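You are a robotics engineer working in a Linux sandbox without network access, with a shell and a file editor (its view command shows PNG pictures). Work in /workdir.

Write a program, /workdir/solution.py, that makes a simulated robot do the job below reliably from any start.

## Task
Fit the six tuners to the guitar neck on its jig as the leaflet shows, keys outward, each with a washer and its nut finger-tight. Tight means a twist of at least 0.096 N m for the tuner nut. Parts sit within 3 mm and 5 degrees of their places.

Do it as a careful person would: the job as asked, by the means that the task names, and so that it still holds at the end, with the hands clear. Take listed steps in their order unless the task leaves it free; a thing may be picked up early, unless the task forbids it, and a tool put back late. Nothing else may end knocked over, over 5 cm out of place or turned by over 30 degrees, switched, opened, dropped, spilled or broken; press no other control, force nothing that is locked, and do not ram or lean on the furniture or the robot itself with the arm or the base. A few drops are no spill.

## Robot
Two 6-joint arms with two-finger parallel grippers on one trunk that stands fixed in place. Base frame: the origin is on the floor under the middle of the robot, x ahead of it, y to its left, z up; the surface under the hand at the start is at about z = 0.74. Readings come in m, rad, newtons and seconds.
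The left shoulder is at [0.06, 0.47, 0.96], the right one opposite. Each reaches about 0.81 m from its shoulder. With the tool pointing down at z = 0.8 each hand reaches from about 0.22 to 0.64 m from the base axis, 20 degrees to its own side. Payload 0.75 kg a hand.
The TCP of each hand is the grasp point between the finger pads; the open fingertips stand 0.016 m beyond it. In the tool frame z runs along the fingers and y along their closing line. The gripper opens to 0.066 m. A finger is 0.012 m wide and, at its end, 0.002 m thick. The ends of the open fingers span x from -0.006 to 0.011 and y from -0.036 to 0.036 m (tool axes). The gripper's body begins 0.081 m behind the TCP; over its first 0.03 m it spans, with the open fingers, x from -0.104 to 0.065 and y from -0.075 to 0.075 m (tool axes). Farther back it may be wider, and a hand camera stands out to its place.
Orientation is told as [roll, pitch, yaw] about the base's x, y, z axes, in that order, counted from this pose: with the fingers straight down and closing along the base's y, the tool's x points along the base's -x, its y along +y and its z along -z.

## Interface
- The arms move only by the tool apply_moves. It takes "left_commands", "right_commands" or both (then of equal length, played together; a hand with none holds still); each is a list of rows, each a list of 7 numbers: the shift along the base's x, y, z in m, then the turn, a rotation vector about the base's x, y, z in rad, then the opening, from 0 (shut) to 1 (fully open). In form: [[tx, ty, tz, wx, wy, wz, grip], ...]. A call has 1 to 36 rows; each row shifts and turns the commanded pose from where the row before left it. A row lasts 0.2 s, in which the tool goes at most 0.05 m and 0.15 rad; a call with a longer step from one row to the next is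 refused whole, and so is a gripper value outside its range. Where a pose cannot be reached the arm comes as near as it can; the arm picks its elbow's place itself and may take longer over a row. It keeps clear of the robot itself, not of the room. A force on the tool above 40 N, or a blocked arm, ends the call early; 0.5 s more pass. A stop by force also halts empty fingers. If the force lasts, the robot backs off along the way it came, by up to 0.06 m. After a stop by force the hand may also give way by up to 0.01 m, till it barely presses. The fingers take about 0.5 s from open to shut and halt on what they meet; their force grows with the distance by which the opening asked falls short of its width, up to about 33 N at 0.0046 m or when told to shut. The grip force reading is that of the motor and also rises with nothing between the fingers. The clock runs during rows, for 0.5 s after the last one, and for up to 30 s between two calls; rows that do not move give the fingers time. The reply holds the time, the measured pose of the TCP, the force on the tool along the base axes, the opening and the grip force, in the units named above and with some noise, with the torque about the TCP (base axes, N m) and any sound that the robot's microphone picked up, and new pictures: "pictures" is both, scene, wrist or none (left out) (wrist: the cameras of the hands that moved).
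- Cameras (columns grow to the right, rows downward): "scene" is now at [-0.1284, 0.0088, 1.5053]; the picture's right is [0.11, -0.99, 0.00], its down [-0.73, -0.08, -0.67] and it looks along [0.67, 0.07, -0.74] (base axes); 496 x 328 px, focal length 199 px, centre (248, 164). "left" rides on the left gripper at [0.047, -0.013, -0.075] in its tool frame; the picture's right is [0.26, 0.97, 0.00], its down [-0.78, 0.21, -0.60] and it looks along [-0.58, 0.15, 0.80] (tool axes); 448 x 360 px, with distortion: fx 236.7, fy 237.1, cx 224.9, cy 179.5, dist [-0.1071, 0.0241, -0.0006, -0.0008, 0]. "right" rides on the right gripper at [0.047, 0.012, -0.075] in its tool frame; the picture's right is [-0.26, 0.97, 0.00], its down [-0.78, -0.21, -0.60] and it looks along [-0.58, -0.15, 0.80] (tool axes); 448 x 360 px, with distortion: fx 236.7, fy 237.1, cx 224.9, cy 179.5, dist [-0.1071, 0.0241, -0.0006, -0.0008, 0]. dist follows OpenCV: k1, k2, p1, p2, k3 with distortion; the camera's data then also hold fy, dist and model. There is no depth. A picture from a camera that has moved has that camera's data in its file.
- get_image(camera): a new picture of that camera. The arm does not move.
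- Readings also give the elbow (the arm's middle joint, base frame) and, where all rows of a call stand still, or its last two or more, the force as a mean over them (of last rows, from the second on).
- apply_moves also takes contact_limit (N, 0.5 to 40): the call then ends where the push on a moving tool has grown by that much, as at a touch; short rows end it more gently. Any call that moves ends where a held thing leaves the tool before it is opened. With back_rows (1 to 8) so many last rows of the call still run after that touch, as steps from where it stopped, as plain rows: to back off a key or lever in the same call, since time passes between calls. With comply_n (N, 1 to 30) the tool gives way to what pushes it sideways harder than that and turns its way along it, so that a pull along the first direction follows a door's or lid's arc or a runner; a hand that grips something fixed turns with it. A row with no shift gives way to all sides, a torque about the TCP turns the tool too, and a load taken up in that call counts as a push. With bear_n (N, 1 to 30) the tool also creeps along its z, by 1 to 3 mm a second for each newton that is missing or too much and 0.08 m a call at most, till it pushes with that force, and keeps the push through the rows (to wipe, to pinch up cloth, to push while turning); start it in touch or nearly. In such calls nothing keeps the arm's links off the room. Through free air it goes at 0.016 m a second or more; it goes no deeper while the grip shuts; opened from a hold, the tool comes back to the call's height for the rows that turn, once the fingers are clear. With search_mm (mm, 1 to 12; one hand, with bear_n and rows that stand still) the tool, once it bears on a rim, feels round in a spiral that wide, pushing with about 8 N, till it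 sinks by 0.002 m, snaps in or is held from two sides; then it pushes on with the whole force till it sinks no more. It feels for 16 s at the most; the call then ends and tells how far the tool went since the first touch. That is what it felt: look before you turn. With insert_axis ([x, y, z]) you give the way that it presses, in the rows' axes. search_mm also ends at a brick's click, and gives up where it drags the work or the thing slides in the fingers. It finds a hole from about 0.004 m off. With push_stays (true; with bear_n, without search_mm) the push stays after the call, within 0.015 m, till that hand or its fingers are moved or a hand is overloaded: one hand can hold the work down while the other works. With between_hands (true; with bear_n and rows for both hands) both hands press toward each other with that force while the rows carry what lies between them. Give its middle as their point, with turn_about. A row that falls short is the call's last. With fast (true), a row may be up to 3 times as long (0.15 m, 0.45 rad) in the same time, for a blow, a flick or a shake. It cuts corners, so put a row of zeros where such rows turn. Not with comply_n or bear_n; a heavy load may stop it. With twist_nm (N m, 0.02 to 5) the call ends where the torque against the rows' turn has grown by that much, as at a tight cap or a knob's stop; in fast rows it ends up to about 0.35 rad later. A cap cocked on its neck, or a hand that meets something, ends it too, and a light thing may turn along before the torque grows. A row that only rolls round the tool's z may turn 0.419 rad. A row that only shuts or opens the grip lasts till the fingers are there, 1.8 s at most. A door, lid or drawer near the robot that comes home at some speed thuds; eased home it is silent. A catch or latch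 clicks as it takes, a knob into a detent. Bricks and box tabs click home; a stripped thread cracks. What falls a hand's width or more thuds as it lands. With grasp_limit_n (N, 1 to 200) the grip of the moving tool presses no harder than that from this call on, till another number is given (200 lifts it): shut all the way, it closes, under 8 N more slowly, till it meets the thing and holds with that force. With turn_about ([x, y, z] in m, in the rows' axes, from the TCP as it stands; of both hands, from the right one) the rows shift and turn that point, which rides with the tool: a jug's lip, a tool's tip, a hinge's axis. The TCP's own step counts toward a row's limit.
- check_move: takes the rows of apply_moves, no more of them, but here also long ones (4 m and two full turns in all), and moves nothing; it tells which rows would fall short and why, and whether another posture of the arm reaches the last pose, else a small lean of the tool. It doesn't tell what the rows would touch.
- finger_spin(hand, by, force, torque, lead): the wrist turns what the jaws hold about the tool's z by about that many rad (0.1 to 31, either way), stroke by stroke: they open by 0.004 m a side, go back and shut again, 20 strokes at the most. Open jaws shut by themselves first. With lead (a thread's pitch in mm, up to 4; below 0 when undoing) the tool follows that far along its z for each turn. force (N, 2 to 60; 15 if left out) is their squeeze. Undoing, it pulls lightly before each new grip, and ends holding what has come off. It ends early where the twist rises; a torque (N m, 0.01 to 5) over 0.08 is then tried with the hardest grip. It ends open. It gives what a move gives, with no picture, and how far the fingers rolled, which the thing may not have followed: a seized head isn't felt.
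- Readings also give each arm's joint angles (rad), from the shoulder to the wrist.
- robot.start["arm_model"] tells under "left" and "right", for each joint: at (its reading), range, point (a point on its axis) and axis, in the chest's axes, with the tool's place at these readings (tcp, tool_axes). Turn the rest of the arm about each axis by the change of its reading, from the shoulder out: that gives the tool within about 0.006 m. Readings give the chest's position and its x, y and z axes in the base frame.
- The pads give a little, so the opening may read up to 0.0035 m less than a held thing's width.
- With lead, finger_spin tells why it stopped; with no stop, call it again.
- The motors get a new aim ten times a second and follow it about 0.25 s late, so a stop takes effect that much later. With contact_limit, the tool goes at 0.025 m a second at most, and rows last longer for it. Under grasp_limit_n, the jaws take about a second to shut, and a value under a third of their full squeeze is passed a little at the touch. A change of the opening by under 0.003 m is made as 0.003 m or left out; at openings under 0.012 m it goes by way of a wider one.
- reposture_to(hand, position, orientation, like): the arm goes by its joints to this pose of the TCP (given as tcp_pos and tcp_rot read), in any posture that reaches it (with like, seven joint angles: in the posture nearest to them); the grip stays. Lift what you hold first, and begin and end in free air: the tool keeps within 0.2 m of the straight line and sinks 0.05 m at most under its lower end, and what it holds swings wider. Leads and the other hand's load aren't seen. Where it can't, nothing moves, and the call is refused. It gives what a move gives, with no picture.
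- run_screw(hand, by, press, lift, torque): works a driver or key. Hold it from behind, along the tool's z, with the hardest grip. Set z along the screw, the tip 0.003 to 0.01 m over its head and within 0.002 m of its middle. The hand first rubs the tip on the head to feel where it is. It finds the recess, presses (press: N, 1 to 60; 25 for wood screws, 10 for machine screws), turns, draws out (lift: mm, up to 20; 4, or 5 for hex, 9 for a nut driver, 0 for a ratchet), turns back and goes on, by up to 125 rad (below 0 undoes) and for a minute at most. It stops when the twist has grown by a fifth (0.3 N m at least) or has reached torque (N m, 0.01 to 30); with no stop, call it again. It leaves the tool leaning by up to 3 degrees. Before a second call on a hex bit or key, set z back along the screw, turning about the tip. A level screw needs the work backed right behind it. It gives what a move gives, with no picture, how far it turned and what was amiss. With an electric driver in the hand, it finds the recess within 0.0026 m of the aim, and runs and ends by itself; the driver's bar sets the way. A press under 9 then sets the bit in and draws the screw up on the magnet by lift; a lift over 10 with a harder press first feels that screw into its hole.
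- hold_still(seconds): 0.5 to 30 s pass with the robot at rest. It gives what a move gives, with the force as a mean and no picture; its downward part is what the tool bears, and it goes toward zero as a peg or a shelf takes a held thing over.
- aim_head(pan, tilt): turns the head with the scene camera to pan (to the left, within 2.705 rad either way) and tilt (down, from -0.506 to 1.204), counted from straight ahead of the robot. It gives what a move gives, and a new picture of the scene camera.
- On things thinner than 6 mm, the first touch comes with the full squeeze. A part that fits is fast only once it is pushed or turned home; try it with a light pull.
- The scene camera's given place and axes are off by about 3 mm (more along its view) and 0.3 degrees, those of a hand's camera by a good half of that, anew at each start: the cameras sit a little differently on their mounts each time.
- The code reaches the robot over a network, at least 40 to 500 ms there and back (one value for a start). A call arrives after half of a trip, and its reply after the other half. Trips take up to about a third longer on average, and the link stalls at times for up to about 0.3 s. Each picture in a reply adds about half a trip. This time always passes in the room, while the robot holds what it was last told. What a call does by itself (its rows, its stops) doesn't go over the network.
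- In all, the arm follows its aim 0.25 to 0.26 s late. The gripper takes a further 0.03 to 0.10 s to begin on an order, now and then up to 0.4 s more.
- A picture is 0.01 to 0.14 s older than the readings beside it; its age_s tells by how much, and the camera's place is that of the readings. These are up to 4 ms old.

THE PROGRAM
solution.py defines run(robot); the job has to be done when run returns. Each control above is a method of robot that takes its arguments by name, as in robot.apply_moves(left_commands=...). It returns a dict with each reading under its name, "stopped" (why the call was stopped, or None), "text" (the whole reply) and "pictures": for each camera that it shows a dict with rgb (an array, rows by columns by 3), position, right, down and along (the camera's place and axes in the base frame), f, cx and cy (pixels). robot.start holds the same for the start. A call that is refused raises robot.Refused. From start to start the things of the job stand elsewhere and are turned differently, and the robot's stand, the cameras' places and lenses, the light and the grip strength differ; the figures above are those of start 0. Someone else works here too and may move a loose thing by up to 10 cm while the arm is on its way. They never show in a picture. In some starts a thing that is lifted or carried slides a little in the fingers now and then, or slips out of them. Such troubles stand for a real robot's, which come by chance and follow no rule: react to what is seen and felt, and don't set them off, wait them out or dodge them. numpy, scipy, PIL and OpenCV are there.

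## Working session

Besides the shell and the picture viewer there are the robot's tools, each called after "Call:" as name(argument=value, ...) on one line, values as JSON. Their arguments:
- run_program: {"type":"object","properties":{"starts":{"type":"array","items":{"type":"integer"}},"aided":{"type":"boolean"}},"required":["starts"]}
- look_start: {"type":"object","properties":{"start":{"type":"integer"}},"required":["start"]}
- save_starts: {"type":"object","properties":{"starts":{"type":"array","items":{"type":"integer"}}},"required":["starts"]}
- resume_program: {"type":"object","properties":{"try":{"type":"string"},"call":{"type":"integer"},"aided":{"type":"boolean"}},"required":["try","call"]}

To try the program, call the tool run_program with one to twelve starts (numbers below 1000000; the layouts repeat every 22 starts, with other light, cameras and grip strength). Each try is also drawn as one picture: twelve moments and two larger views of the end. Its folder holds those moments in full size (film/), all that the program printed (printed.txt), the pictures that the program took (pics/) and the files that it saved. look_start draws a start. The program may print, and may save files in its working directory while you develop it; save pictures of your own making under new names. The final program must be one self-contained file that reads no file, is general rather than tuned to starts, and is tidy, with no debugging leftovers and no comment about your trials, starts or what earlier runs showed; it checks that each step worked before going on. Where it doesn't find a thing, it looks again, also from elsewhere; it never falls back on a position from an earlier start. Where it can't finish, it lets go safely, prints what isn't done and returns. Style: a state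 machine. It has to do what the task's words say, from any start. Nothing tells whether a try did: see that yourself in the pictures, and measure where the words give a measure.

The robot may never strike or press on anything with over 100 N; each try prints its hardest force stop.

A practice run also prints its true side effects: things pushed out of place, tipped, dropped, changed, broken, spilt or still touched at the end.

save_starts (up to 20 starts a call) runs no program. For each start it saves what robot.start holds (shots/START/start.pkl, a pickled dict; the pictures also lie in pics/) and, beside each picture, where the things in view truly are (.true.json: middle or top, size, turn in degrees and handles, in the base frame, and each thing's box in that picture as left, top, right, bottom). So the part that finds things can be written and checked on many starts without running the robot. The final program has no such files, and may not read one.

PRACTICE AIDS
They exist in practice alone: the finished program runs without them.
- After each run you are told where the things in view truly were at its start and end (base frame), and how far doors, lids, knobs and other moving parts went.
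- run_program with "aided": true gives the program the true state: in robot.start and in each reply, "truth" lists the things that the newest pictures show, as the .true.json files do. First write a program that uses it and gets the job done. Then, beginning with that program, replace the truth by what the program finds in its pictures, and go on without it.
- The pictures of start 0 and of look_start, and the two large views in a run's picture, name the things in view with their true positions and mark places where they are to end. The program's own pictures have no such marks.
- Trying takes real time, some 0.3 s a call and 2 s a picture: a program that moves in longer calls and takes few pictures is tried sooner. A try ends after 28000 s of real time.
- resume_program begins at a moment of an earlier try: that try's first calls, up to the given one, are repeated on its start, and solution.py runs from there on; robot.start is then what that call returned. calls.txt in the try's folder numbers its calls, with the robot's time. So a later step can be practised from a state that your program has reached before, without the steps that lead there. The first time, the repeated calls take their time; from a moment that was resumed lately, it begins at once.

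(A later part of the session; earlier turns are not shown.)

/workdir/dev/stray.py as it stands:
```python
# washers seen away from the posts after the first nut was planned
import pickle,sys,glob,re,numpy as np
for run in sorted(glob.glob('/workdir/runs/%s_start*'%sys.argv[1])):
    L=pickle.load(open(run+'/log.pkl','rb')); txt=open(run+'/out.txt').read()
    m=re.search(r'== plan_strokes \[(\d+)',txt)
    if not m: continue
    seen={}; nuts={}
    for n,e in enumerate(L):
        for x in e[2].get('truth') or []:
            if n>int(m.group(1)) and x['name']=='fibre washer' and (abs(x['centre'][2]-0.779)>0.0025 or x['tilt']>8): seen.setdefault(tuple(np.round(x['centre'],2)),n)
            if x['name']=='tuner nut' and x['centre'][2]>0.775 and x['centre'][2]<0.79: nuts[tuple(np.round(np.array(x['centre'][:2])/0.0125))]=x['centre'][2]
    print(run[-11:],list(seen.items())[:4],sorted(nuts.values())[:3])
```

Call:
run_program(starts=[133,136,137,138,140,142,143,144,146,147,150,151], aided=true)

```text
start 133: the program ran to its end; ended at 4216 s after 2737 calls; force stops 0; side effects: none; picture: runs/071_start133/film.png
truly, at the start (base frame, m): guitar neck middle [0.348, 0.151, 0.754], turned -93.0 degrees; tuner middle [0.695, -0.251, 0.762], turned 125.0 degrees; fibre washer middle [0.533, -0.182, 0.761], turned -91.0 degrees; tuner middle [0.307, -0.289, 0.762], turned 9.0 degrees; fibre washer middle [0.567, -0.183, 0.761], turned -91.0 degrees; tuner middle [0.409, -0.438, 0.762], turned 70.0 degrees; fibre washer middle [0.601, -0.184, 0.761], turned -91.0 degrees; tuner middle [0.365, -0.317, 0.762], turned 168.0 degrees; fibre washer middle [0.532, -0.216, 0.761], turned -91.0 degrees; tuner middle [0.434, -0.366, 0.762], turned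 -119.0 degrees; fibre washer middle [0.566, -0.217, 0.761], turned -91.0 degrees; tuner middle [0.588, -0.389, 0.762], turned 11.0 degrees; fibre washer middle [0.6, -0.218, 0.761], turned -91.0 degrees; tuner nut middle [0.531, -0.25, 0.763], turned -91.0 degrees; tuner nut middle [0.565, -0.251, 0.763], turned -91.0 degrees; tuner nut middle [0.599, -0.252, 0.763], turned -91.0 degrees
truly, at the end (base frame, m): guitar neck middle [0.492, 0.197, 0.778], turned -90.0 degrees; tuner middle [0.453, -0.072, 0.774], turned -91.0 degrees; fibre washer middle [0.468, -0.034, 0.779], turned -29.0 degrees; tuner middle [0.453, 0.004, 0.774], turned -91.0 degrees; fibre washer middle [0.518, -0.034, 0.779], turned -80.0 degrees; tuner middle [0.453, -0.034, 0.774], turned -91.0 degrees; fibre washer middle [0.518, 0.004, 0.779], turned 12.0 degrees; tuner middle [0.532, -0.034, 0.774], turned 89.0 degrees; tuner middle [0.532, -0.072, 0.774], turned 88.0 degrees; fibre washer middle [0.468, -0.072, 0.779], turned -102.0 degrees; tuner middle [0.533, 0.003, 0.774], turned 89.0 degrees; fibre washer middle [0.468, 0.004, 0.779], turned -96.0 degrees; tuner nut middle [0.468, -0.072, 0.783], turned -111.0 degrees; tuner nut middle [0.468, -0.034, 0.783], turned -168.0 degrees; tuner nut middle [0.518, 0.004, 0.783], turned -75.0 degrees; tuner nut middle [0.518, -0.034, 0.783], turned -99.0 degrees

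start 136: the program ran to its end; ended at 2617 s after 1464 calls; force stops 0; side effects: none; picture: runs/071_start136/film.png
truly, at the start (base frame, m): guitar neck middle [0.251, 0.173, 0.754], turned -85.0 degrees; tuner middle [0.454, -0.382, 0.762], turned 163.0 degrees; fibre washer middle [0.549, -0.213, 0.761], turned -88.0 degrees; tuner middle [0.3, -0.424, 0.762], turned -160.0 degrees; fibre washer middle [0.583, -0.212, 0.761], turned -88.0 degrees; tuner middle [0.401, -0.323, 0.762], turned -20.0 degrees; fibre washer middle [0.616, -0.211, 0.761], turned -88.0 degrees; tuner middle [0.587, -0.394, 0.762], turned 135.0 degrees; fibre washer middle [0.549, -0.247, 0.761], turned -88.0 degrees; tuner middle [0.43, -0.228, 0.762], turned -70.0 degrees; fibre washer middle [0.583, -0.246, 0.761], turned -88.0 degrees; tuner middle [0.263, -0.235, 0.762], turned 71.0 degrees; fibre washer middle [0.617, -0.245, 0.761], turned -88.0 degrees; tuner nut middle [0.55, -0.281, 0.763], turned -88.0 degrees; tuner nut middle [0.584, -0.28, 0.763], turned -88.0 degrees; tuner nut middle [0.618, -0.279, 0.763], turned -88.0 degrees
truly, at the end (base frame, m): guitar neck middle [0.444, 0.147, 0.778], turned -90.0 degrees; tail block middle [0.408, 0.845, 0.76], turned 0.0 degrees; short brace middle [0.358, 0.888, 0.745], turned 0.0 degrees; peg board middle [0.582, -0.264, 0.752], turned -88.0 degrees

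start 137: the program ran to its end; ended at 2855 s after 1551 calls; force stops 0; side effects: none; picture: runs/071_start137/film.png
truly, at the start (base frame, m): guitar neck middle [0.292, 0.199, 0.754], turned -93.0 degrees; tuner middle [0.687, -0.204, 0.762], turned 50.0 degrees; fibre washer middle [0.483, -0.224, 0.761], turned -98.0 degrees; tuner middle [0.566, -0.026, 0.762], turned 162.0 degrees; fibre washer middle [0.517, -0.229, 0.761], turned -98.0 degrees; tuner middle [0.478, -0.448, 0.762], turned -65.0 degrees; fibre washer middle [0.55, -0.234, 0.761], turned -98.0 degrees; tuner middle [0.416, -0.462, 0.762], turned 158.0 degrees; fibre washer middle [0.478, -0.258, 0.761], turned -98.0 degrees; tuner middle [0.266, -0.191, 0.762], turned -96.0 degrees; fibre washer middle [0.512, -0.263, 0.761], turned -98.0 degrees; tuner middle [0.266, -0.324, 0.762], turned 155.0 degrees; fibre washer middle [0.546, -0.268, 0.761], turned -98.0 degrees; tuner nut middle [0.473, -0.292, 0.763], turned -98.0 degrees; tuner nut middle [0.507, -0.296, 0.763], turned -98.0 degrees; tuner nut middle [0.541, -0.301, 0.763], turned -98.0 degrees
truly, at the end (base frame, m): guitar neck middle [0.443, 0.146, 0.778], turned -90.0 degrees; fibre washer middle [0.468, -0.122, 0.779], turned 49.0 degrees; tuner middle [0.404, -0.084, 0.774], turned -90.0 degrees; fibre washer middle [0.418, -0.084, 0.779], turned 64.0 degrees; tuner middle [0.482, -0.084, 0.774], turned 90.0 degrees; fibre washer middle [0.468, -0.084, 0.779], turned -89.0 degrees; fibre washer middle [0.468, -0.046, 0.779], turned 69.0 degrees; fibre washer middle [0.418, -0.122, 0.779], turned -15.0 degrees; fibre washer middle [0.418, -0.046, 0.779], turned 52.0 degrees; tuner nut middle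 [0.418, -0.084, 0.783], turned 167.0 degrees; tuner nut middle [0.418, -0.046, 0.783], turned -132.0 degrees; tuner nut middle [0.468, -0.046, 0.783], turned -108.0 degrees; tuner nut middle [0.418, -0.122, 0.783], turned 38.0 degrees; tuner nut middle [0.468, -0.084, 0.783], turned 131.0 degrees; tuner nut middle [0.468, -0.122, 0.783], turned -40.0 degrees; peg board middle [0.506, -0.282, 0.752], turned -100.0 degrees

start 138: the program ran to its end; ended at 3061 s after 1479 calls; force stops 0; side effects: none; picture: runs/071_start138/film.png
truly, at the start (base frame, m): guitar neck middle [0.235, 0.383, 0.754], turned -90.0 degrees; fibre washer middle [0.455, -0.08, 0.761], turned -88.0 degrees; tuner middle [0.277, 0.006, 0.762], turned -173.0 degrees; fibre washer middle [0.489, -0.079, 0.761], turned -88.0 degrees; tuner middle [0.23, -0.174, 0.762], turned -79.0 degrees; fibre washer middle [0.523, -0.078, 0.761], turned -88.0 degrees; tuner middle [0.216, -0.278, 0.762], turned -74.0 degrees; fibre washer middle [0.456, -0.114, 0.761], turned -88.0 degrees; tuner middle [0.227, -0.095, 0.762], turned -86.0 degrees; fibre washer middle [0.49, -0.113, 0.761], turned -88.0 degrees; tuner middle [0.603, -0.084, 0.762], turned -3.0 degrees; fibre washer middle [0.524, -0.112, 0.761], turned -88.0 degrees; tuner nut middle [0.457, -0.148, 0.763], turned -88.0 degrees; tuner nut middle [0.491, -0.147, 0.763], turned -88.0 degrees; tuner nut middle [0.525, -0.145, 0.763], turned -88.0 degrees; tuner nut middle [0.459, -0.182, 0.763], turned -88.0 degrees
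truly, at the end (base frame, m): guitar neck middle [0.394, 0.346, 0.778], turned -90.0 degrees; tuner middle [0.353, 0.154, 0.774], turned -91.0 degrees; fibre washer middle [0.418, 0.154, 0.779], turned -144.0 degrees; tuner middle [0.432, 0.154, 0.774], turned 88.0 degrees; fibre washer middle [0.368, 0.154, 0.779], turned 172.0 degrees; tuner middle [0.432, 0.078, 0.774], turned 89.0 degrees; fibre washer middle [0.418, 0.078, 0.779], turned -101.0 degrees; tuner middle [0.433, 0.116, 0.774], turned 90.0 degrees; fibre washer middle [0.418, 0.116, 0.779], turned -122.0 degrees; tuner nut middle [0.418, 0.116, 0.783], turned -3.0 degrees; tuner nut middle [0.418, 0.154, 0.783], turned -62.0 degrees; tuner nut middle [0.368, 0.154, 0.783], turned 7.0 degrees; tuner nut middle [0.418, 0.078, 0.783], turned -152.0 degrees; tuner leaflet middle [0.611, 0.325, 0.873], turned -74.0 degrees

start 140: the program ran to its end; ended at 1788 s after 911 calls; force stops 0; side effects: none; picture: runs/071_start140/film.png
truly, at the start (base frame, m): guitar neck middle [0.299, 0.324, 0.754], turned -96.0 degrees; tuner middle [0.348, -0.123, 0.762], turned 106.0 degrees; fibre washer middle [0.465, -0.078, 0.761], turned -103.0 degrees; tuner middle [0.584, -0.285, 0.762], turned 88.0 degrees; fibre washer middle [0.498, -0.086, 0.761], turned -103.0 degrees; tuner middle [0.695, -0.068, 0.762], turned 129.0 degrees; fibre washer middle [0.531, -0.093, 0.761], turned -103.0 degrees; tuner middle [0.695, -0.192, 0.762], turned -46.0 degrees; fibre washer middle [0.457, -0.111, 0.761], turned -103.0 degrees; tuner middle [0.498, -0.271, 0.762], turned 42.0 degrees; fibre washer middle [0.49, -0.119, 0.761], turned -103.0 degrees; tuner middle [0.572, -0.009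, 0.762], turned 30.0 degrees; fibre washer middle [0.523, -0.127, 0.761], turned -103.0 degrees; tuner nut middle [0.449, -0.144, 0.763], turned -103.0 degrees; tuner nut middle [0.482, -0.152, 0.763], turned -103.0 degrees; tuner nut middle [0.515, -0.16, 0.763], turned -103.0 degrees
truly, at the end (base frame, m): guitar neck middle [0.442, 0.297, 0.778], turned -90.0 degrees; tuner middle [0.404, 0.104, 0.774], turned -90.0 degrees; tuner middle [0.483, 0.104, 0.774], turned 90.0 degrees; tuner middle [0.404, 0.028, 0.774], turned -90.0 degrees; fibre washer middle [0.468, 0.027, 0.783], turned -82.0 degrees; tuner middle [0.483, 0.028, 0.774], turned 90.0 degrees; fibre washer middle [0.419, 0.028, 0.779], turned -100.0 degrees; tuner middle [0.404, 0.066, 0.774], turned -90.0 degrees; tuner middle [0.483, 0.066, 0.774], turned 90.0 degrees; fibre washer middle [0.418, 0.066, 0.779], turned -97.0 degrees

start 142: the program ran to its end; ended at 3234 s after 1786 calls; force stops 0; side effects: none; picture: runs/071_start142/film.png
truly, at the start (base frame, m): guitar neck middle [0.227, 0.4, 0.754], turned -87.0 degrees; tuner middle [0.496, 0.077, 0.762], turned -12.0 degrees; fibre washer middle [0.501, -0.087, 0.761], turned -63.0 degrees; tuner middle [0.246, -0.141, 0.762], turned 138.0 degrees; fibre washer middle [0.531, -0.071, 0.761], turned -63.0 degrees; tuner middle [0.354, -0.146, 0.762], turned -164.0 degrees; fibre washer middle [0.562, -0.056, 0.761], turned -63.0 degrees; tuner middle [0.354, -0.214, 0.762], turned 136.0 degrees; fibre washer middle [0.516, -0.117, 0.761], turned -63.0 degrees; tuner middle [0.242, -0.216, 0.762], turned -148.0 degrees; fibre washer middle [0.546, -0.102, 0.761], turned -63.0 degrees; tuner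 middle [0.39, -0.052, 0.762], turned -136.0 degrees; fibre washer middle [0.577, -0.086, 0.761], turned -63.0 degrees; tuner nut middle [0.531, -0.147, 0.763], turned -63.0 degrees; tuner nut middle [0.562, -0.132, 0.763], turned -63.0 degrees; tuner nut middle [0.592, -0.117, 0.763], turned -63.0 degrees
truly, at the end (base frame, m): guitar neck middle [0.393, 0.346, 0.778], turned -90.0 degrees; tuner middle [0.354, 0.154, 0.774], turned -91.0 degrees; fibre washer middle [0.418, 0.153, 0.779], turned -144.0 degrees; tuner middle [0.433, 0.077, 0.774], turned 89.0 degrees; fibre washer middle [0.368, 0.154, 0.779], turned -36.0 degrees; tuner middle [0.432, 0.116, 0.774], turned 90.0 degrees; fibre washer middle [0.418, 0.116, 0.779], turned 23.0 degrees; tuner middle [0.433, 0.153, 0.774], turned 88.0 degrees; fibre washer middle [0.418, 0.077, 0.779], turned -34.0 degrees; tuner nut middle [0.418, 0.116, 0.783], turned -102.0 degrees; tuner nut middle [0.418, 0.078, 0.783], turned -67.0 degrees; tuner nut middle [0.368, 0.154, 0.783], turned -62.0 degrees; tuner nut middle [0.418, 0.154, 0.783], turned -124.0 degrees; tuner leaflet middle [0.658, 0.325, 0.873], turned -98.0 degrees

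start 143: the program ran to its end; ended at 435 s after 134 calls; force stops 0; side effects: none; picture: runs/071_start143/film.png
truly, at the start (base frame, m): guitar neck middle [0.245, 0.094, 0.754], turned -98.0 degrees; tuner middle [0.335, -0.426, 0.762], turned 178.0 degrees; fibre washer middle [0.429, -0.201, 0.761], turned -90.0 degrees; tuner middle [0.551, -0.128, 0.762], turned -134.0 degrees; fibre washer middle [0.463, -0.201, 0.761], turned -90.0 degrees; tuner middle [0.363, -0.215, 0.762], turned 15.0 degrees; fibre washer middle [0.497, -0.201, 0.761], turned -90.0 degrees; tuner middle [0.673, -0.192, 0.762], turned -118.0 degrees; fibre washer middle [0.429, -0.235, 0.761], turned -90.0 degrees; tuner middle [0.565, -0.288, 0.762], turned 39.0 degrees; fibre washer middle [0.463, -0.235, 0.761], turned -90.0 degrees; tuner middle [0.322, -0.356, 0.762], turned -79.0 degrees; fibre washer middle [0.497, -0.235, 0.761], turned -90.0 degrees; tuner nut middle [0.429, -0.269, 0.763], turned -90.0 degrees; tuner nut middle [0.463, -0.269, 0.763], turned -90.0 degrees; tuner nut middle [0.497, -0.269, 0.763], turned -90.0 degrees
truly, at the end (base frame, m): guitar neck middle [0.245, 0.094, 0.754], turned -98.0 degrees; tuner middle [0.335, -0.426, 0.762], turned 178.0 degrees; fibre washer middle [0.429, -0.201, 0.761], turned -90.0 degrees; tuner middle [0.551, -0.128, 0.762], turned -134.0 degrees; fibre washer middle [0.463, -0.201, 0.761], turned -90.0 degrees; tuner middle [0.363, -0.215, 0.762], turned 15.0 degrees; tuner middle [0.673, -0.192, 0.762], turned -118.0 degrees; fibre washer middle [0.429, -0.235, 0.761], turned -90.0 degrees; tuner middle [0.565, -0.288, 0.762], turned 39.0 degrees; fibre washer middle [0.463,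 -0.235, 0.761], turned -90.0 degrees; tuner middle [0.322, -0.356, 0.762], turned -79.0 degrees; tuner nut middle [0.429, -0.269, 0.763], turned -90.0 degrees; peg board middle [0.463, -0.252, 0.752], turned -90.0 degrees

start 144: the program ran to its end; ended at 4025 s after 2330 calls; force stops 0; side effects: none; picture: runs/071_start144/film.png
truly, at the start (base frame, m): guitar neck middle [0.264, 0.281, 0.754], turned -90.0 degrees; tuner middle [0.288, -0.153, 0.762], turned 168.0 degrees; fibre washer middle [0.539, -0.152, 0.761], turned -93.0 degrees; tuner middle [0.348, -0.222, 0.762], turned -84.0 degrees; fibre washer middle [0.573, -0.154, 0.761], turned -93.0 degrees; tuner middle [0.35, -0.304, 0.762], turned 136.0 degrees; fibre washer middle [0.607, -0.156, 0.761], turned -93.0 degrees; tuner middle [0.265, -0.282, 0.762], turned 62.0 degrees; fibre washer middle [0.538, -0.186, 0.761], turned -93.0 degrees; tuner middle [0.581, -0.007, 0.762], turned 139.0 degrees; fibre washer middle [0.571, -0.188, 0.761], turned -93.0 degrees; tuner middle [0.594, -0.37, 0.762], turned -144.0 degrees; fibre washer middle [0.605, -0.19, 0.761], turned -93.0 degrees; tuner nut middle [0.536, -0.22, 0.763], turned -93.0 degrees; tuner nut middle [0.57, -0.222, 0.763], turned -93.0 degrees; tuner nut middle [0.603, -0.224, 0.763], turned -93.0 degrees
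truly, at the end (base frame, m): guitar neck middle [0.442, 0.247, 0.778], turned -90.0 degrees; tuner middle [0.483, 0.016, 0.774], turned 90.0 degrees; fibre washer middle [0.418, 0.016, 0.779], turned -68.0 degrees; tuner middle [0.482, 0.054, 0.774], turned 89.0 degrees; fibre washer middle [0.468, 0.016, 0.779], turned -82.0 degrees; tuner middle [0.404, 0.054, 0.774], turned -92.0 degrees; fibre washer middle [0.468, 0.054, 0.779], turned -27.0 degrees; tuner middle [0.404, -0.022, 0.774], turned -90.0 degrees; fibre washer middle [0.469, -0.022, 0.779], turned -77.0 degrees; tuner middle [0.483, -0.023, 0.774], turned 89.0 degrees; fibre washer middle [0.419, -0.022, 0.779], turned -85.0 degrees; tuner middle [0.403, 0.016, 0.774], turned -91.0 degrees; fibre washer middle [0.418, 0.054, 0.779], turned -77.0 degrees; tuner nut middle [0.418, -0.022, 0.783], turned -95.0 degrees; tuner nut middle [0.418, 0.016, 0.783], turned -112.0 degrees; tuner nut middle [0.468, 0.016, 0.783], turned -112.0 degrees

start 146: the program ran to its end; ended at 2772 s after 1625 calls; force stops 0; side effects: none; picture: runs/071_start146/film.png
truly, at the start (base frame, m): guitar neck middle [0.283, 0.403, 0.754], turned -94.0 degrees; tuner middle [0.618, -0.116, 0.762], turned 76.0 degrees; fibre washer middle [0.45, -0.096, 0.761], turned -93.0 degrees; tuner middle [0.61, -0.273, 0.762], turned 65.0 degrees; fibre washer middle [0.484, -0.098, 0.761], turned -93.0 degrees; tuner middle [0.506, -0.303, 0.762], turned 26.0 degrees; fibre washer middle [0.518, -0.1, 0.761], turned -93.0 degrees; tuner middle [0.285, -0.091, 0.762], turned -30.0 degrees; fibre washer middle [0.449, -0.13, 0.761], turned -93.0 degrees; tuner middle [0.266, -0.17, 0.762], turned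 -45.0 degrees; fibre washer middle [0.482, -0.132, 0.761], turned -93.0 degrees; tuner middle [0.298, 0.04, 0.762], turned 128.0 degrees; fibre washer middle [0.516, -0.134, 0.761], turned -93.0 degrees; tuner nut middle [0.447, -0.164, 0.763], turned -93.0 degrees; tuner nut middle [0.481, -0.166, 0.763], turned -93.0 degrees; tuner nut middle [0.515, -0.168, 0.763], turned -93.0 degrees
truly, at the end (base frame, m): guitar neck middle [0.442, 0.296, 0.778], turned -90.0 degrees; tuner middle [0.483, 0.065, 0.774], turned 88.0 degrees; fibre washer middle [0.468, 0.104, 0.779], turned -175.0 degrees; tuner middle [0.483, 0.027, 0.774], turned 88.0 degrees; fibre washer middle [0.468, 0.028, 0.779], turned -15.0 degrees; tuner middle [0.404, 0.028, 0.774], turned -90.0 degrees; fibre washer middle [0.419, 0.066, 0.779], turned -84.0 degrees; tuner middle [0.404, 0.104, 0.774], turned -91.0 degrees; fibre washer middle [0.418, 0.104, 0.779], turned -104.0 degrees; tuner middle [0.483, 0.103, 0.774], turned 88.0 degrees; fibre washer middle [0.468, 0.066, 0.779], turned -129.0 degrees; tuner nut middle [0.468, 0.066, 0.783], turned -43.0 degrees; tuner nut middle [0.418, 0.104, 0.783], turned -47.0 degrees; tuner nut middle [0.468, 0.104, 0.783], turned -61.0 degrees; tuner nut middle [0.418, 0.066, 0.783], turned 76.0 degrees; tuner nut middle [0.468, 0.028, 0.783], turned -61.0 degrees

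start 147: the program ran to its end; ended at 4086 s after 1996 calls; force stops 0; side effects: none; picture: runs/071_start147/film.png
truly, at the start (base frame, m): guitar neck middle [0.36, 0.385, 0.754], turned -99.0 degrees; tuner middle [0.425, -0.136, 0.762], turned -111.0 degrees; fibre washer middle [0.529, -0.101, 0.761], turned -90.0 degrees; tuner middle [0.427, -0.206, 0.762], turned -158.0 degrees; fibre washer middle [0.563, -0.101, 0.761], turned -90.0 degrees; tuner middle [0.279, -0.049, 0.762], turned 142.0 degrees; fibre washer middle [0.597, -0.101, 0.761], turned -90.0 degrees; tuner middle [0.574, -0.027, 0.762], turned -25.0 degrees; fibre washer middle [0.529, -0.135, 0.761], turned -90.0 degrees; tuner middle [0.347, -0.166, 0.762], turned 58.0 degrees; fibre washer middle [0.563, -0.135, 0.761], turned -90.0 degrees; tuner middle [0.682, -0.239, 0.762], turned 74.0 degrees; fibre washer middle [0.597, -0.135, 0.761], turned -90.0 degrees; tuner nut middle [0.529, -0.169, 0.763], turned -90.0 degrees; tuner nut middle [0.563, -0.169, 0.763], turned -90.0 degrees; tuner nut middle [0.597, -0.169, 0.763], turned -90.0 degrees
truly, at the end (base frame, m): guitar neck middle [0.493, 0.297, 0.778], turned -90.0 degrees; tuner middle [0.454, 0.104, 0.774], turned -90.0 degrees; fibre washer middle [0.517, 0.104, 0.779], turned -120.0 degrees; tuner middle [0.533, 0.028, 0.774], turned 90.0 degrees; fibre washer middle [0.518, 0.028, 0.779], turned -66.0 degrees; tuner middle [0.532, 0.066, 0.774], turned 90.0 degrees; fibre washer middle [0.468, 0.105, 0.779], turned -55.0 degrees; tuner middle [0.454, 0.066, 0.774], turned -89.0 degrees; fibre washer middle [0.468, 0.066, 0.779], turned -98.0 degrees; tuner middle [0.532, 0.104, 0.774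], turned 90.0 degrees; fibre washer middle [0.518, 0.067, 0.779], turned -114.0 degrees; tuner middle [0.453, 0.028, 0.774], turned -92.0 degrees; fibre washer middle [0.468, 0.028, 0.779], turned -116.0 degrees; tuner nut middle [0.468, 0.028, 0.783], turned -158.0 degrees; tuner nut middle [0.586, -0.167, 0.763], turned -93.0 degrees; tuner nut middle [0.554, 0.047, 0.755], turned 176.0 degrees

start 150: the program ran to its end; ended at 2979 s after 1523 calls; force stops 0; side effects: none; picture: runs/071_start150/film.png
truly, at the start (base frame, m): guitar neck middle [0.266, 0.121, 0.754], turned -93.0 degrees; tuner middle [0.667, -0.165, 0.762], turned -77.0 degrees; fibre washer middle [0.43, -0.188, 0.761], turned -90.0 degrees; fibre washer middle [0.464, -0.188, 0.761], turned -90.0 degrees; tuner middle [0.212, -0.3, 0.762], turned -76.0 degrees; fibre washer middle [0.498, -0.189, 0.761], turned -90.0 degrees; tuner middle [0.277, -0.389, 0.762], turned -75.0 degrees; fibre washer middle [0.43, -0.222, 0.761], turned -90.0 degrees; tuner middle [0.292, -0.321, 0.762], turned -63.0 degrees; fibre washer middle [0.464, -0.222, 0.761], turned -90.0 degrees; tuner middle [0.32, -0.245, 0.762], turned -123.0 degrees; fibre washer middle [0.498, -0.223, 0.761], turned -90.0 degrees; tuner nut middle [0.43, -0.256, 0.763], turned -90.0 degrees; tuner nut middle [0.464, -0.256, 0.763], turned -90.0 degrees; tuner nut middle [0.498, -0.257, 0.763], turned -90.0 degrees; tuner nut middle [0.429, -0.29, 0.763], turned -90.0 degrees
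truly, at the end (base frame, m): guitar neck middle [0.392, 0.197, 0.778], turned -90.0 degrees; tuner middle [0.353, -0.072, 0.774], turned -91.0 degrees; fibre washer middle [0.419, -0.034, 0.779], turned 115.0 degrees; fibre washer middle [0.368, -0.034, 0.779], turned 167.0 degrees; tuner middle [0.353, -0.034, 0.774], turned -92.0 degrees; tuner middle [0.433, -0.034, 0.774], turned 90.0 degrees; fibre washer middle [0.368, 0.004, 0.779], turned 66.0 degrees; tuner middle [0.354, 0.004, 0.774], turned -92.0 degrees; fibre washer middle [0.418, 0.004, 0.779], turned 72.0 degrees; tuner middle [0.432, 0.003, 0.774], turned 88.0 degrees; tuner nut middle [0.368, 0.004, 0.783], turned 6.0 degrees; peg board middle [0.463, -0.24, 0.752], turned -90.0 degrees; tail block middle [0.358, 0.895, 0.76], turned 0.0 degrees; neck block middle [0.458, 0.89, 0.76], turned 0.0 degrees

start 151: the program ran to its end; ended at 2819 s after 1528 calls; force stops 0; side effects: none; picture: runs/071_start151/film.png
truly, at the start (base frame, m): guitar neck middle [0.294, 0.297, 0.754], turned -89.0 degrees; tuner middle [0.331, -0.305, 0.762], turned -91.0 degrees; fibre washer middle [0.476, -0.144, 0.761], turned -98.0 degrees; tuner middle [0.34, -0.099, 0.762], turned -164.0 degrees; fibre washer middle [0.51, -0.149, 0.761], turned -98.0 degrees; tuner middle [0.248, -0.061, 0.762], turned -32.0 degrees; fibre washer middle [0.544, -0.153, 0.761], turned -98.0 degrees; tuner middle [0.403, -0.162, 0.762], turned -178.0 degrees; fibre washer middle [0.472, -0.178, 0.761], turned -98.0 degrees; tuner middle [0.676, -0.074, 0.762], turned -87.0 degrees; fibre washer middle [0.506, -0.182, 0.761], turned -98.0 degrees; tuner middle [0.3, -0.214, 0.762], turned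 -119.0 degrees; fibre washer middle [0.539, -0.187, 0.761], turned -98.0 degrees; tuner nut middle [0.467, -0.212, 0.763], turned -98.0 degrees; tuner nut middle [0.501, -0.216, 0.763], turned -98.0 degrees; tuner nut middle [0.535, -0.221, 0.763], turned -98.0 degrees
truly, at the end (base frame, m): guitar neck middle [0.443, 0.246, 0.778], turned -90.0 degrees; tuner middle [0.403, 0.016, 0.774], turned -91.0 degrees; fibre washer middle [0.418, 0.053, 0.779], turned -13.0 degrees; tuner middle [0.483, 0.053, 0.774], turned 88.0 degrees; fibre washer middle [0.468, 0.016, 0.779], turned -94.0 degrees; tuner middle [0.403, 0.054, 0.774], turned -92.0 degrees; fibre washer middle [0.418, 0.016, 0.779], turned 127.0 degrees; tuner middle [0.404, -0.022, 0.774], turned -90.0 degrees; tuner middle [0.482, 0.015, 0.774], turned 88.0 degrees; fibre washer middle [0.468, 0.054, 0.779], turned -113.0 degrees; tuner nut middle [0.468, 0.054, 0.783], turned 167.0 degrees; tuner nut middle [0.468, 0.016, 0.783], turned 76.0 degrees; tuner nut middle [0.418, 0.054, 0.783], turned 27.0 degrees; tuner nut middle [0.418, 0.016, 0.783], turned 87.0 degrees; peg board middle [0.503, -0.197, 0.752], turned -96.0 degrees
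```

```bash
cd /workdir/runs; for d in 071_start*; do echo "$d: $(grep -h '^== ' $d/out.txt | awk '{print $2}' | sort | uniq -c | awk '$2~/pick_tuner|withdraw|search_|check_nut|take_tuner|press_w|choose_ring|pick_neck|align/ {printf "%s=%s ", $2,$1}') SLIP=$(grep -c SLIP $d/out.txt) $(grep '^== finish' $d/out.txt | awk '{print $3}')"; grep -h "Not finished\|Not done\|TROUBLE\|Traceback" $d/out.txt | cut -c1-170 | head -6; done; cd ../dev; python3 stray.py 071 | cut -c1-160
```

```text
071_start133: align_neck=1 check_nut=64 choose_ring=12 pick_neck=1 pick_tuner=9 search_tuners=1 withdraw_tuner=1  SLIP=41 [2736]
071_start136: align_neck=1 check_nut=19 choose_ring=12 pick_neck=1 pick_tuner=8 search_tuners=1 withdraw_tuner=2  SLIP=0 [1463]
071_start137: align_neck=1 check_nut=19 choose_ring=12 pick_neck=1 pick_tuner=12 search_tuners=2 withdraw_tuner=4  SLIP=0 [1550]
071_start138: align_neck=1 check_nut=19 choose_ring=12 pick_neck=1 pick_tuner=9 press_washer=1 search_tuners=1 withdraw_tuner=1  SLIP=0 [1478]
071_start140: align_neck=1 choose_ring=6 pick_neck=1 pick_tuner=14 press_washer=1 search_ring=3 search_tuners=2 withdraw_tuner=4  SLIP=0 [910]
Not finished: a washer is lost, and look_again was tried too often. Still to be done: 0 tuners into their pockets, 3 washers, 6 nuts.
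071_start142: align_neck=1 check_nut=19 choose_ring=13 pick_neck=1 pick_tuner=20 search_ring=1 search_tuners=8 withdraw_tuner=6  SLIP=0 [1785]
!! TROUBLE Lost a part slipped out of the fingers 844
071_start143:  SLIP=0 [134]
!! TROUBLE Trouble the neck or the peg board is no longer to be found 46
!! TROUBLE Trouble the neck or the peg board is no longer to be found 90
!! TROUBLE Trouble the neck or the peg board is no longer to be found 134
Not finished: the neck or the peg board is no longer to be found, and find_things was tried too often. Still to be done: 6 tuners into their pockets, the neck onto them, 
071_start144: align_neck=1 check_nut=21 choose_ring=12 pick_neck=1 pick_tuner=15 search_tuners=2 withdraw_tuner=8  SLIP=1 [2329]
071_start146: align_neck=1 check_nut=18 choose_ring=12 pick_neck=1 pick_tuner=7 search_tuners=1 withdraw_tuner=1  SLIP=0 [1624]
071_start147: align_neck=1 check_nut=5 choose_ring=41 pick_neck=1 pick_tuner=13 search_ring=32 search_tuners=2 withdraw_tuner=2  SLIP=1 [1995]
!! TROUBLE Lost a part slipped out of the fingers 1481
Not finished: a nut is lost, and choose_ring was tried too often. Still to be done: 0 tuners into their pockets, 0 washers, 5 nuts.
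071_start150: align_neck=1 check_nut=20 choose_ring=13 pick_neck=1 pick_tuner=10 search_ring=1 search_tuners=1 take_tuner_out=1 withdraw_tuner=2  SLIP=0 [1522]
!! TROUBLE Lost a part slipped out of the fingers 536
071_start151: align_neck=1 check_nut=21 choose_ring=12 pick_neck=1 pick_tuner=8 search_tuners=2  SLIP=1 [1527]
71_start133 [((np.float64(0.52), np.float64(-0.03), np.float64(0.78)), 1510), ((np.float64(0.52), np.float64(0.0), np.float64(0.78)), 1510), ((np.float64(0.52),
71_start136 [] [0.783, 0.783, 0.783]
71_start137 [((np.float64(0.42), np.float64(-0.08), np.float64(0.78)), 1052), ((np.float64(0.42), np.float64(-0.12), np.float64(0.78)), 1052), ((np.float64(0.42
71_start138 [] [0.783, 0.783, 0.783]
71_start142 [((np.float64(0.42), np.float64(0.08), np.float64(0.78)), 909)] [0.783, 0.783, 0.783]
71_start144 [] [0.783, 0.783, 0.783]
71_start146 [] [0.783, 0.783, 0.783]
71_start147 [((np.float64(0.52), np.float64(0.1), np.float64(0.78)), 1029)] [0.783, 0.783, 0.785]
71_start150 [] [0.783, 0.783, 0.783]
71_start151 [] [0.783, 0.783, 0.783]
```

```bash
cd /workdir/dev; ls; ls src; wc -l src/*; ls ../runs | tail -15
```

```text
D.pkl
a1.py
a10.py
a11.py
a12.py
a2.py
a3.py
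a4.py
a5.py
a6.py
a7.py
a8.py
a9.py
arm0.py
b.sh
b1.py
c1.py
c10.py
c11.py
c12.py
c13.py
c14.py
c15.py
c16.py
c2.py
c3.py
c4.py
c5.py
c6.py
c7.py
c8.py
c9.py
checks.pkl
d1.py
d10.py
d11.py
d12.py
d2.py
d3.py
d4.py
d5.py
d6.py
d7.py
d8.py
d9.py
devtail.py
e.py
e1.py
e10.py
e11.py
e12.py
e13.py
e14.py
e15.py
e16.py
e17.py
e18.py
e19.py
e2.py
e20.py
e21.py
e22.py
e3.py
e4.py
e5.py
e6.py
e7.py
e8.py
e9.py
ed.py
f.sh
f1.py
f2.py
f3.py
f4.py
f5.py
fetch.pkl
g1.py
g2.py
g3.py
g4.py
g5.py
geo.py
h1.py
inhand.pkl
k1.pkl
k1.py
k2.pkl
k2.py
k3.py
kin.py
lay.pkl
lay.py
lean.pkl
lg.py
main.py
main2.py
main3.py
mainT.py
mock.py
mont.py
mv.py
n1.py
n2.py
n3.py
n4.py
off.py
p.sh
p1.py
par.py
plot.py
poses.pkl
pre.py
pre2.py
q.sh
r1.py
r2.py
r3.py
rep.py
s1.py
s2.py
s3.py
slides.py
src
src_051
src_052
src_055
src_056
src_057
src_059
src_060
src_067
src_071
st.py
stray.py
t1.py
t10.py
t11.py
t12.py
t13.py
t2.py
t3.py
t4.py
t5.py
t6.py
t7.py
t8.pkl
t8.py
t9.py
top.pkl
ts.py
u1.py
u2.py
vis0.py
w1.py
w10.py
w11.py
w12.py
w13.py
w14.py
w15.py
w1v.py
w2.py
w3.py
w4.py
w5.py
w6.py
w7.py
w8.py
w9.py
wa.py
x1.py
x1a.py
x1b.py
x1c.py
x1d.py
x1e.py
x2.py
x2a.py
x2b.py
x2c.py
x2d.py
x2e.py
x2f.py
x3.py
x3a.py
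x3b.py
x3c.py
x3d.py
x3e.py
x3f.py
x4.pkl
x4.py
x4a.py
x4b.py
x4c.py
x4d.py
x4e.py
x5.py
x6.py
x7.py
x8.py
xlib.py
y1.py
y10.py
y11.py
y12.py
y13.py
y14.py
y15.py
y16.py
y17.py
y18.py
y19.py
y2.py
y3.py
y5.py
y6.py
y7.py
y8.py
y9.py
z1.py
z2.py
z3.py
z4.py
z5.py
z6.py
z7.py
00_base.py
05_gripper.py
10_hand.py
20_view.py
30_fingers_plate.py
40_tuner.py
45_neck.py
50_board.py
60_room.py
70_job.py
71_tuners.py
72_neck.py
74_rings.py
76_nuts.py
80_recover.py
90_run.py
   168 src/00_base.py
    61 src/05_gripper.py
   273 src/10_hand.py
   193 src/20_view.py
   102 src/30_fingers_plate.py
   189 src/40_tuner.py
    43 src/45_neck.py
   215 src/50_board.py
    64 src/60_room.py
   264 src/70_job.py
   315 src/71_tuners.py
   133 src/72_neck.py
   295 src/74_rings.py
   141 src/76_nuts.py
    33 src/80_recover.py
     6 src/90_run.py
  2495 total
068_start123
069_start123
070_start123
071_start133
071_start136
071_start137
071_start138
071_start140
071_start142
071_start143
071_start144
071_start146
071_start147
071_start150
071_start151
```

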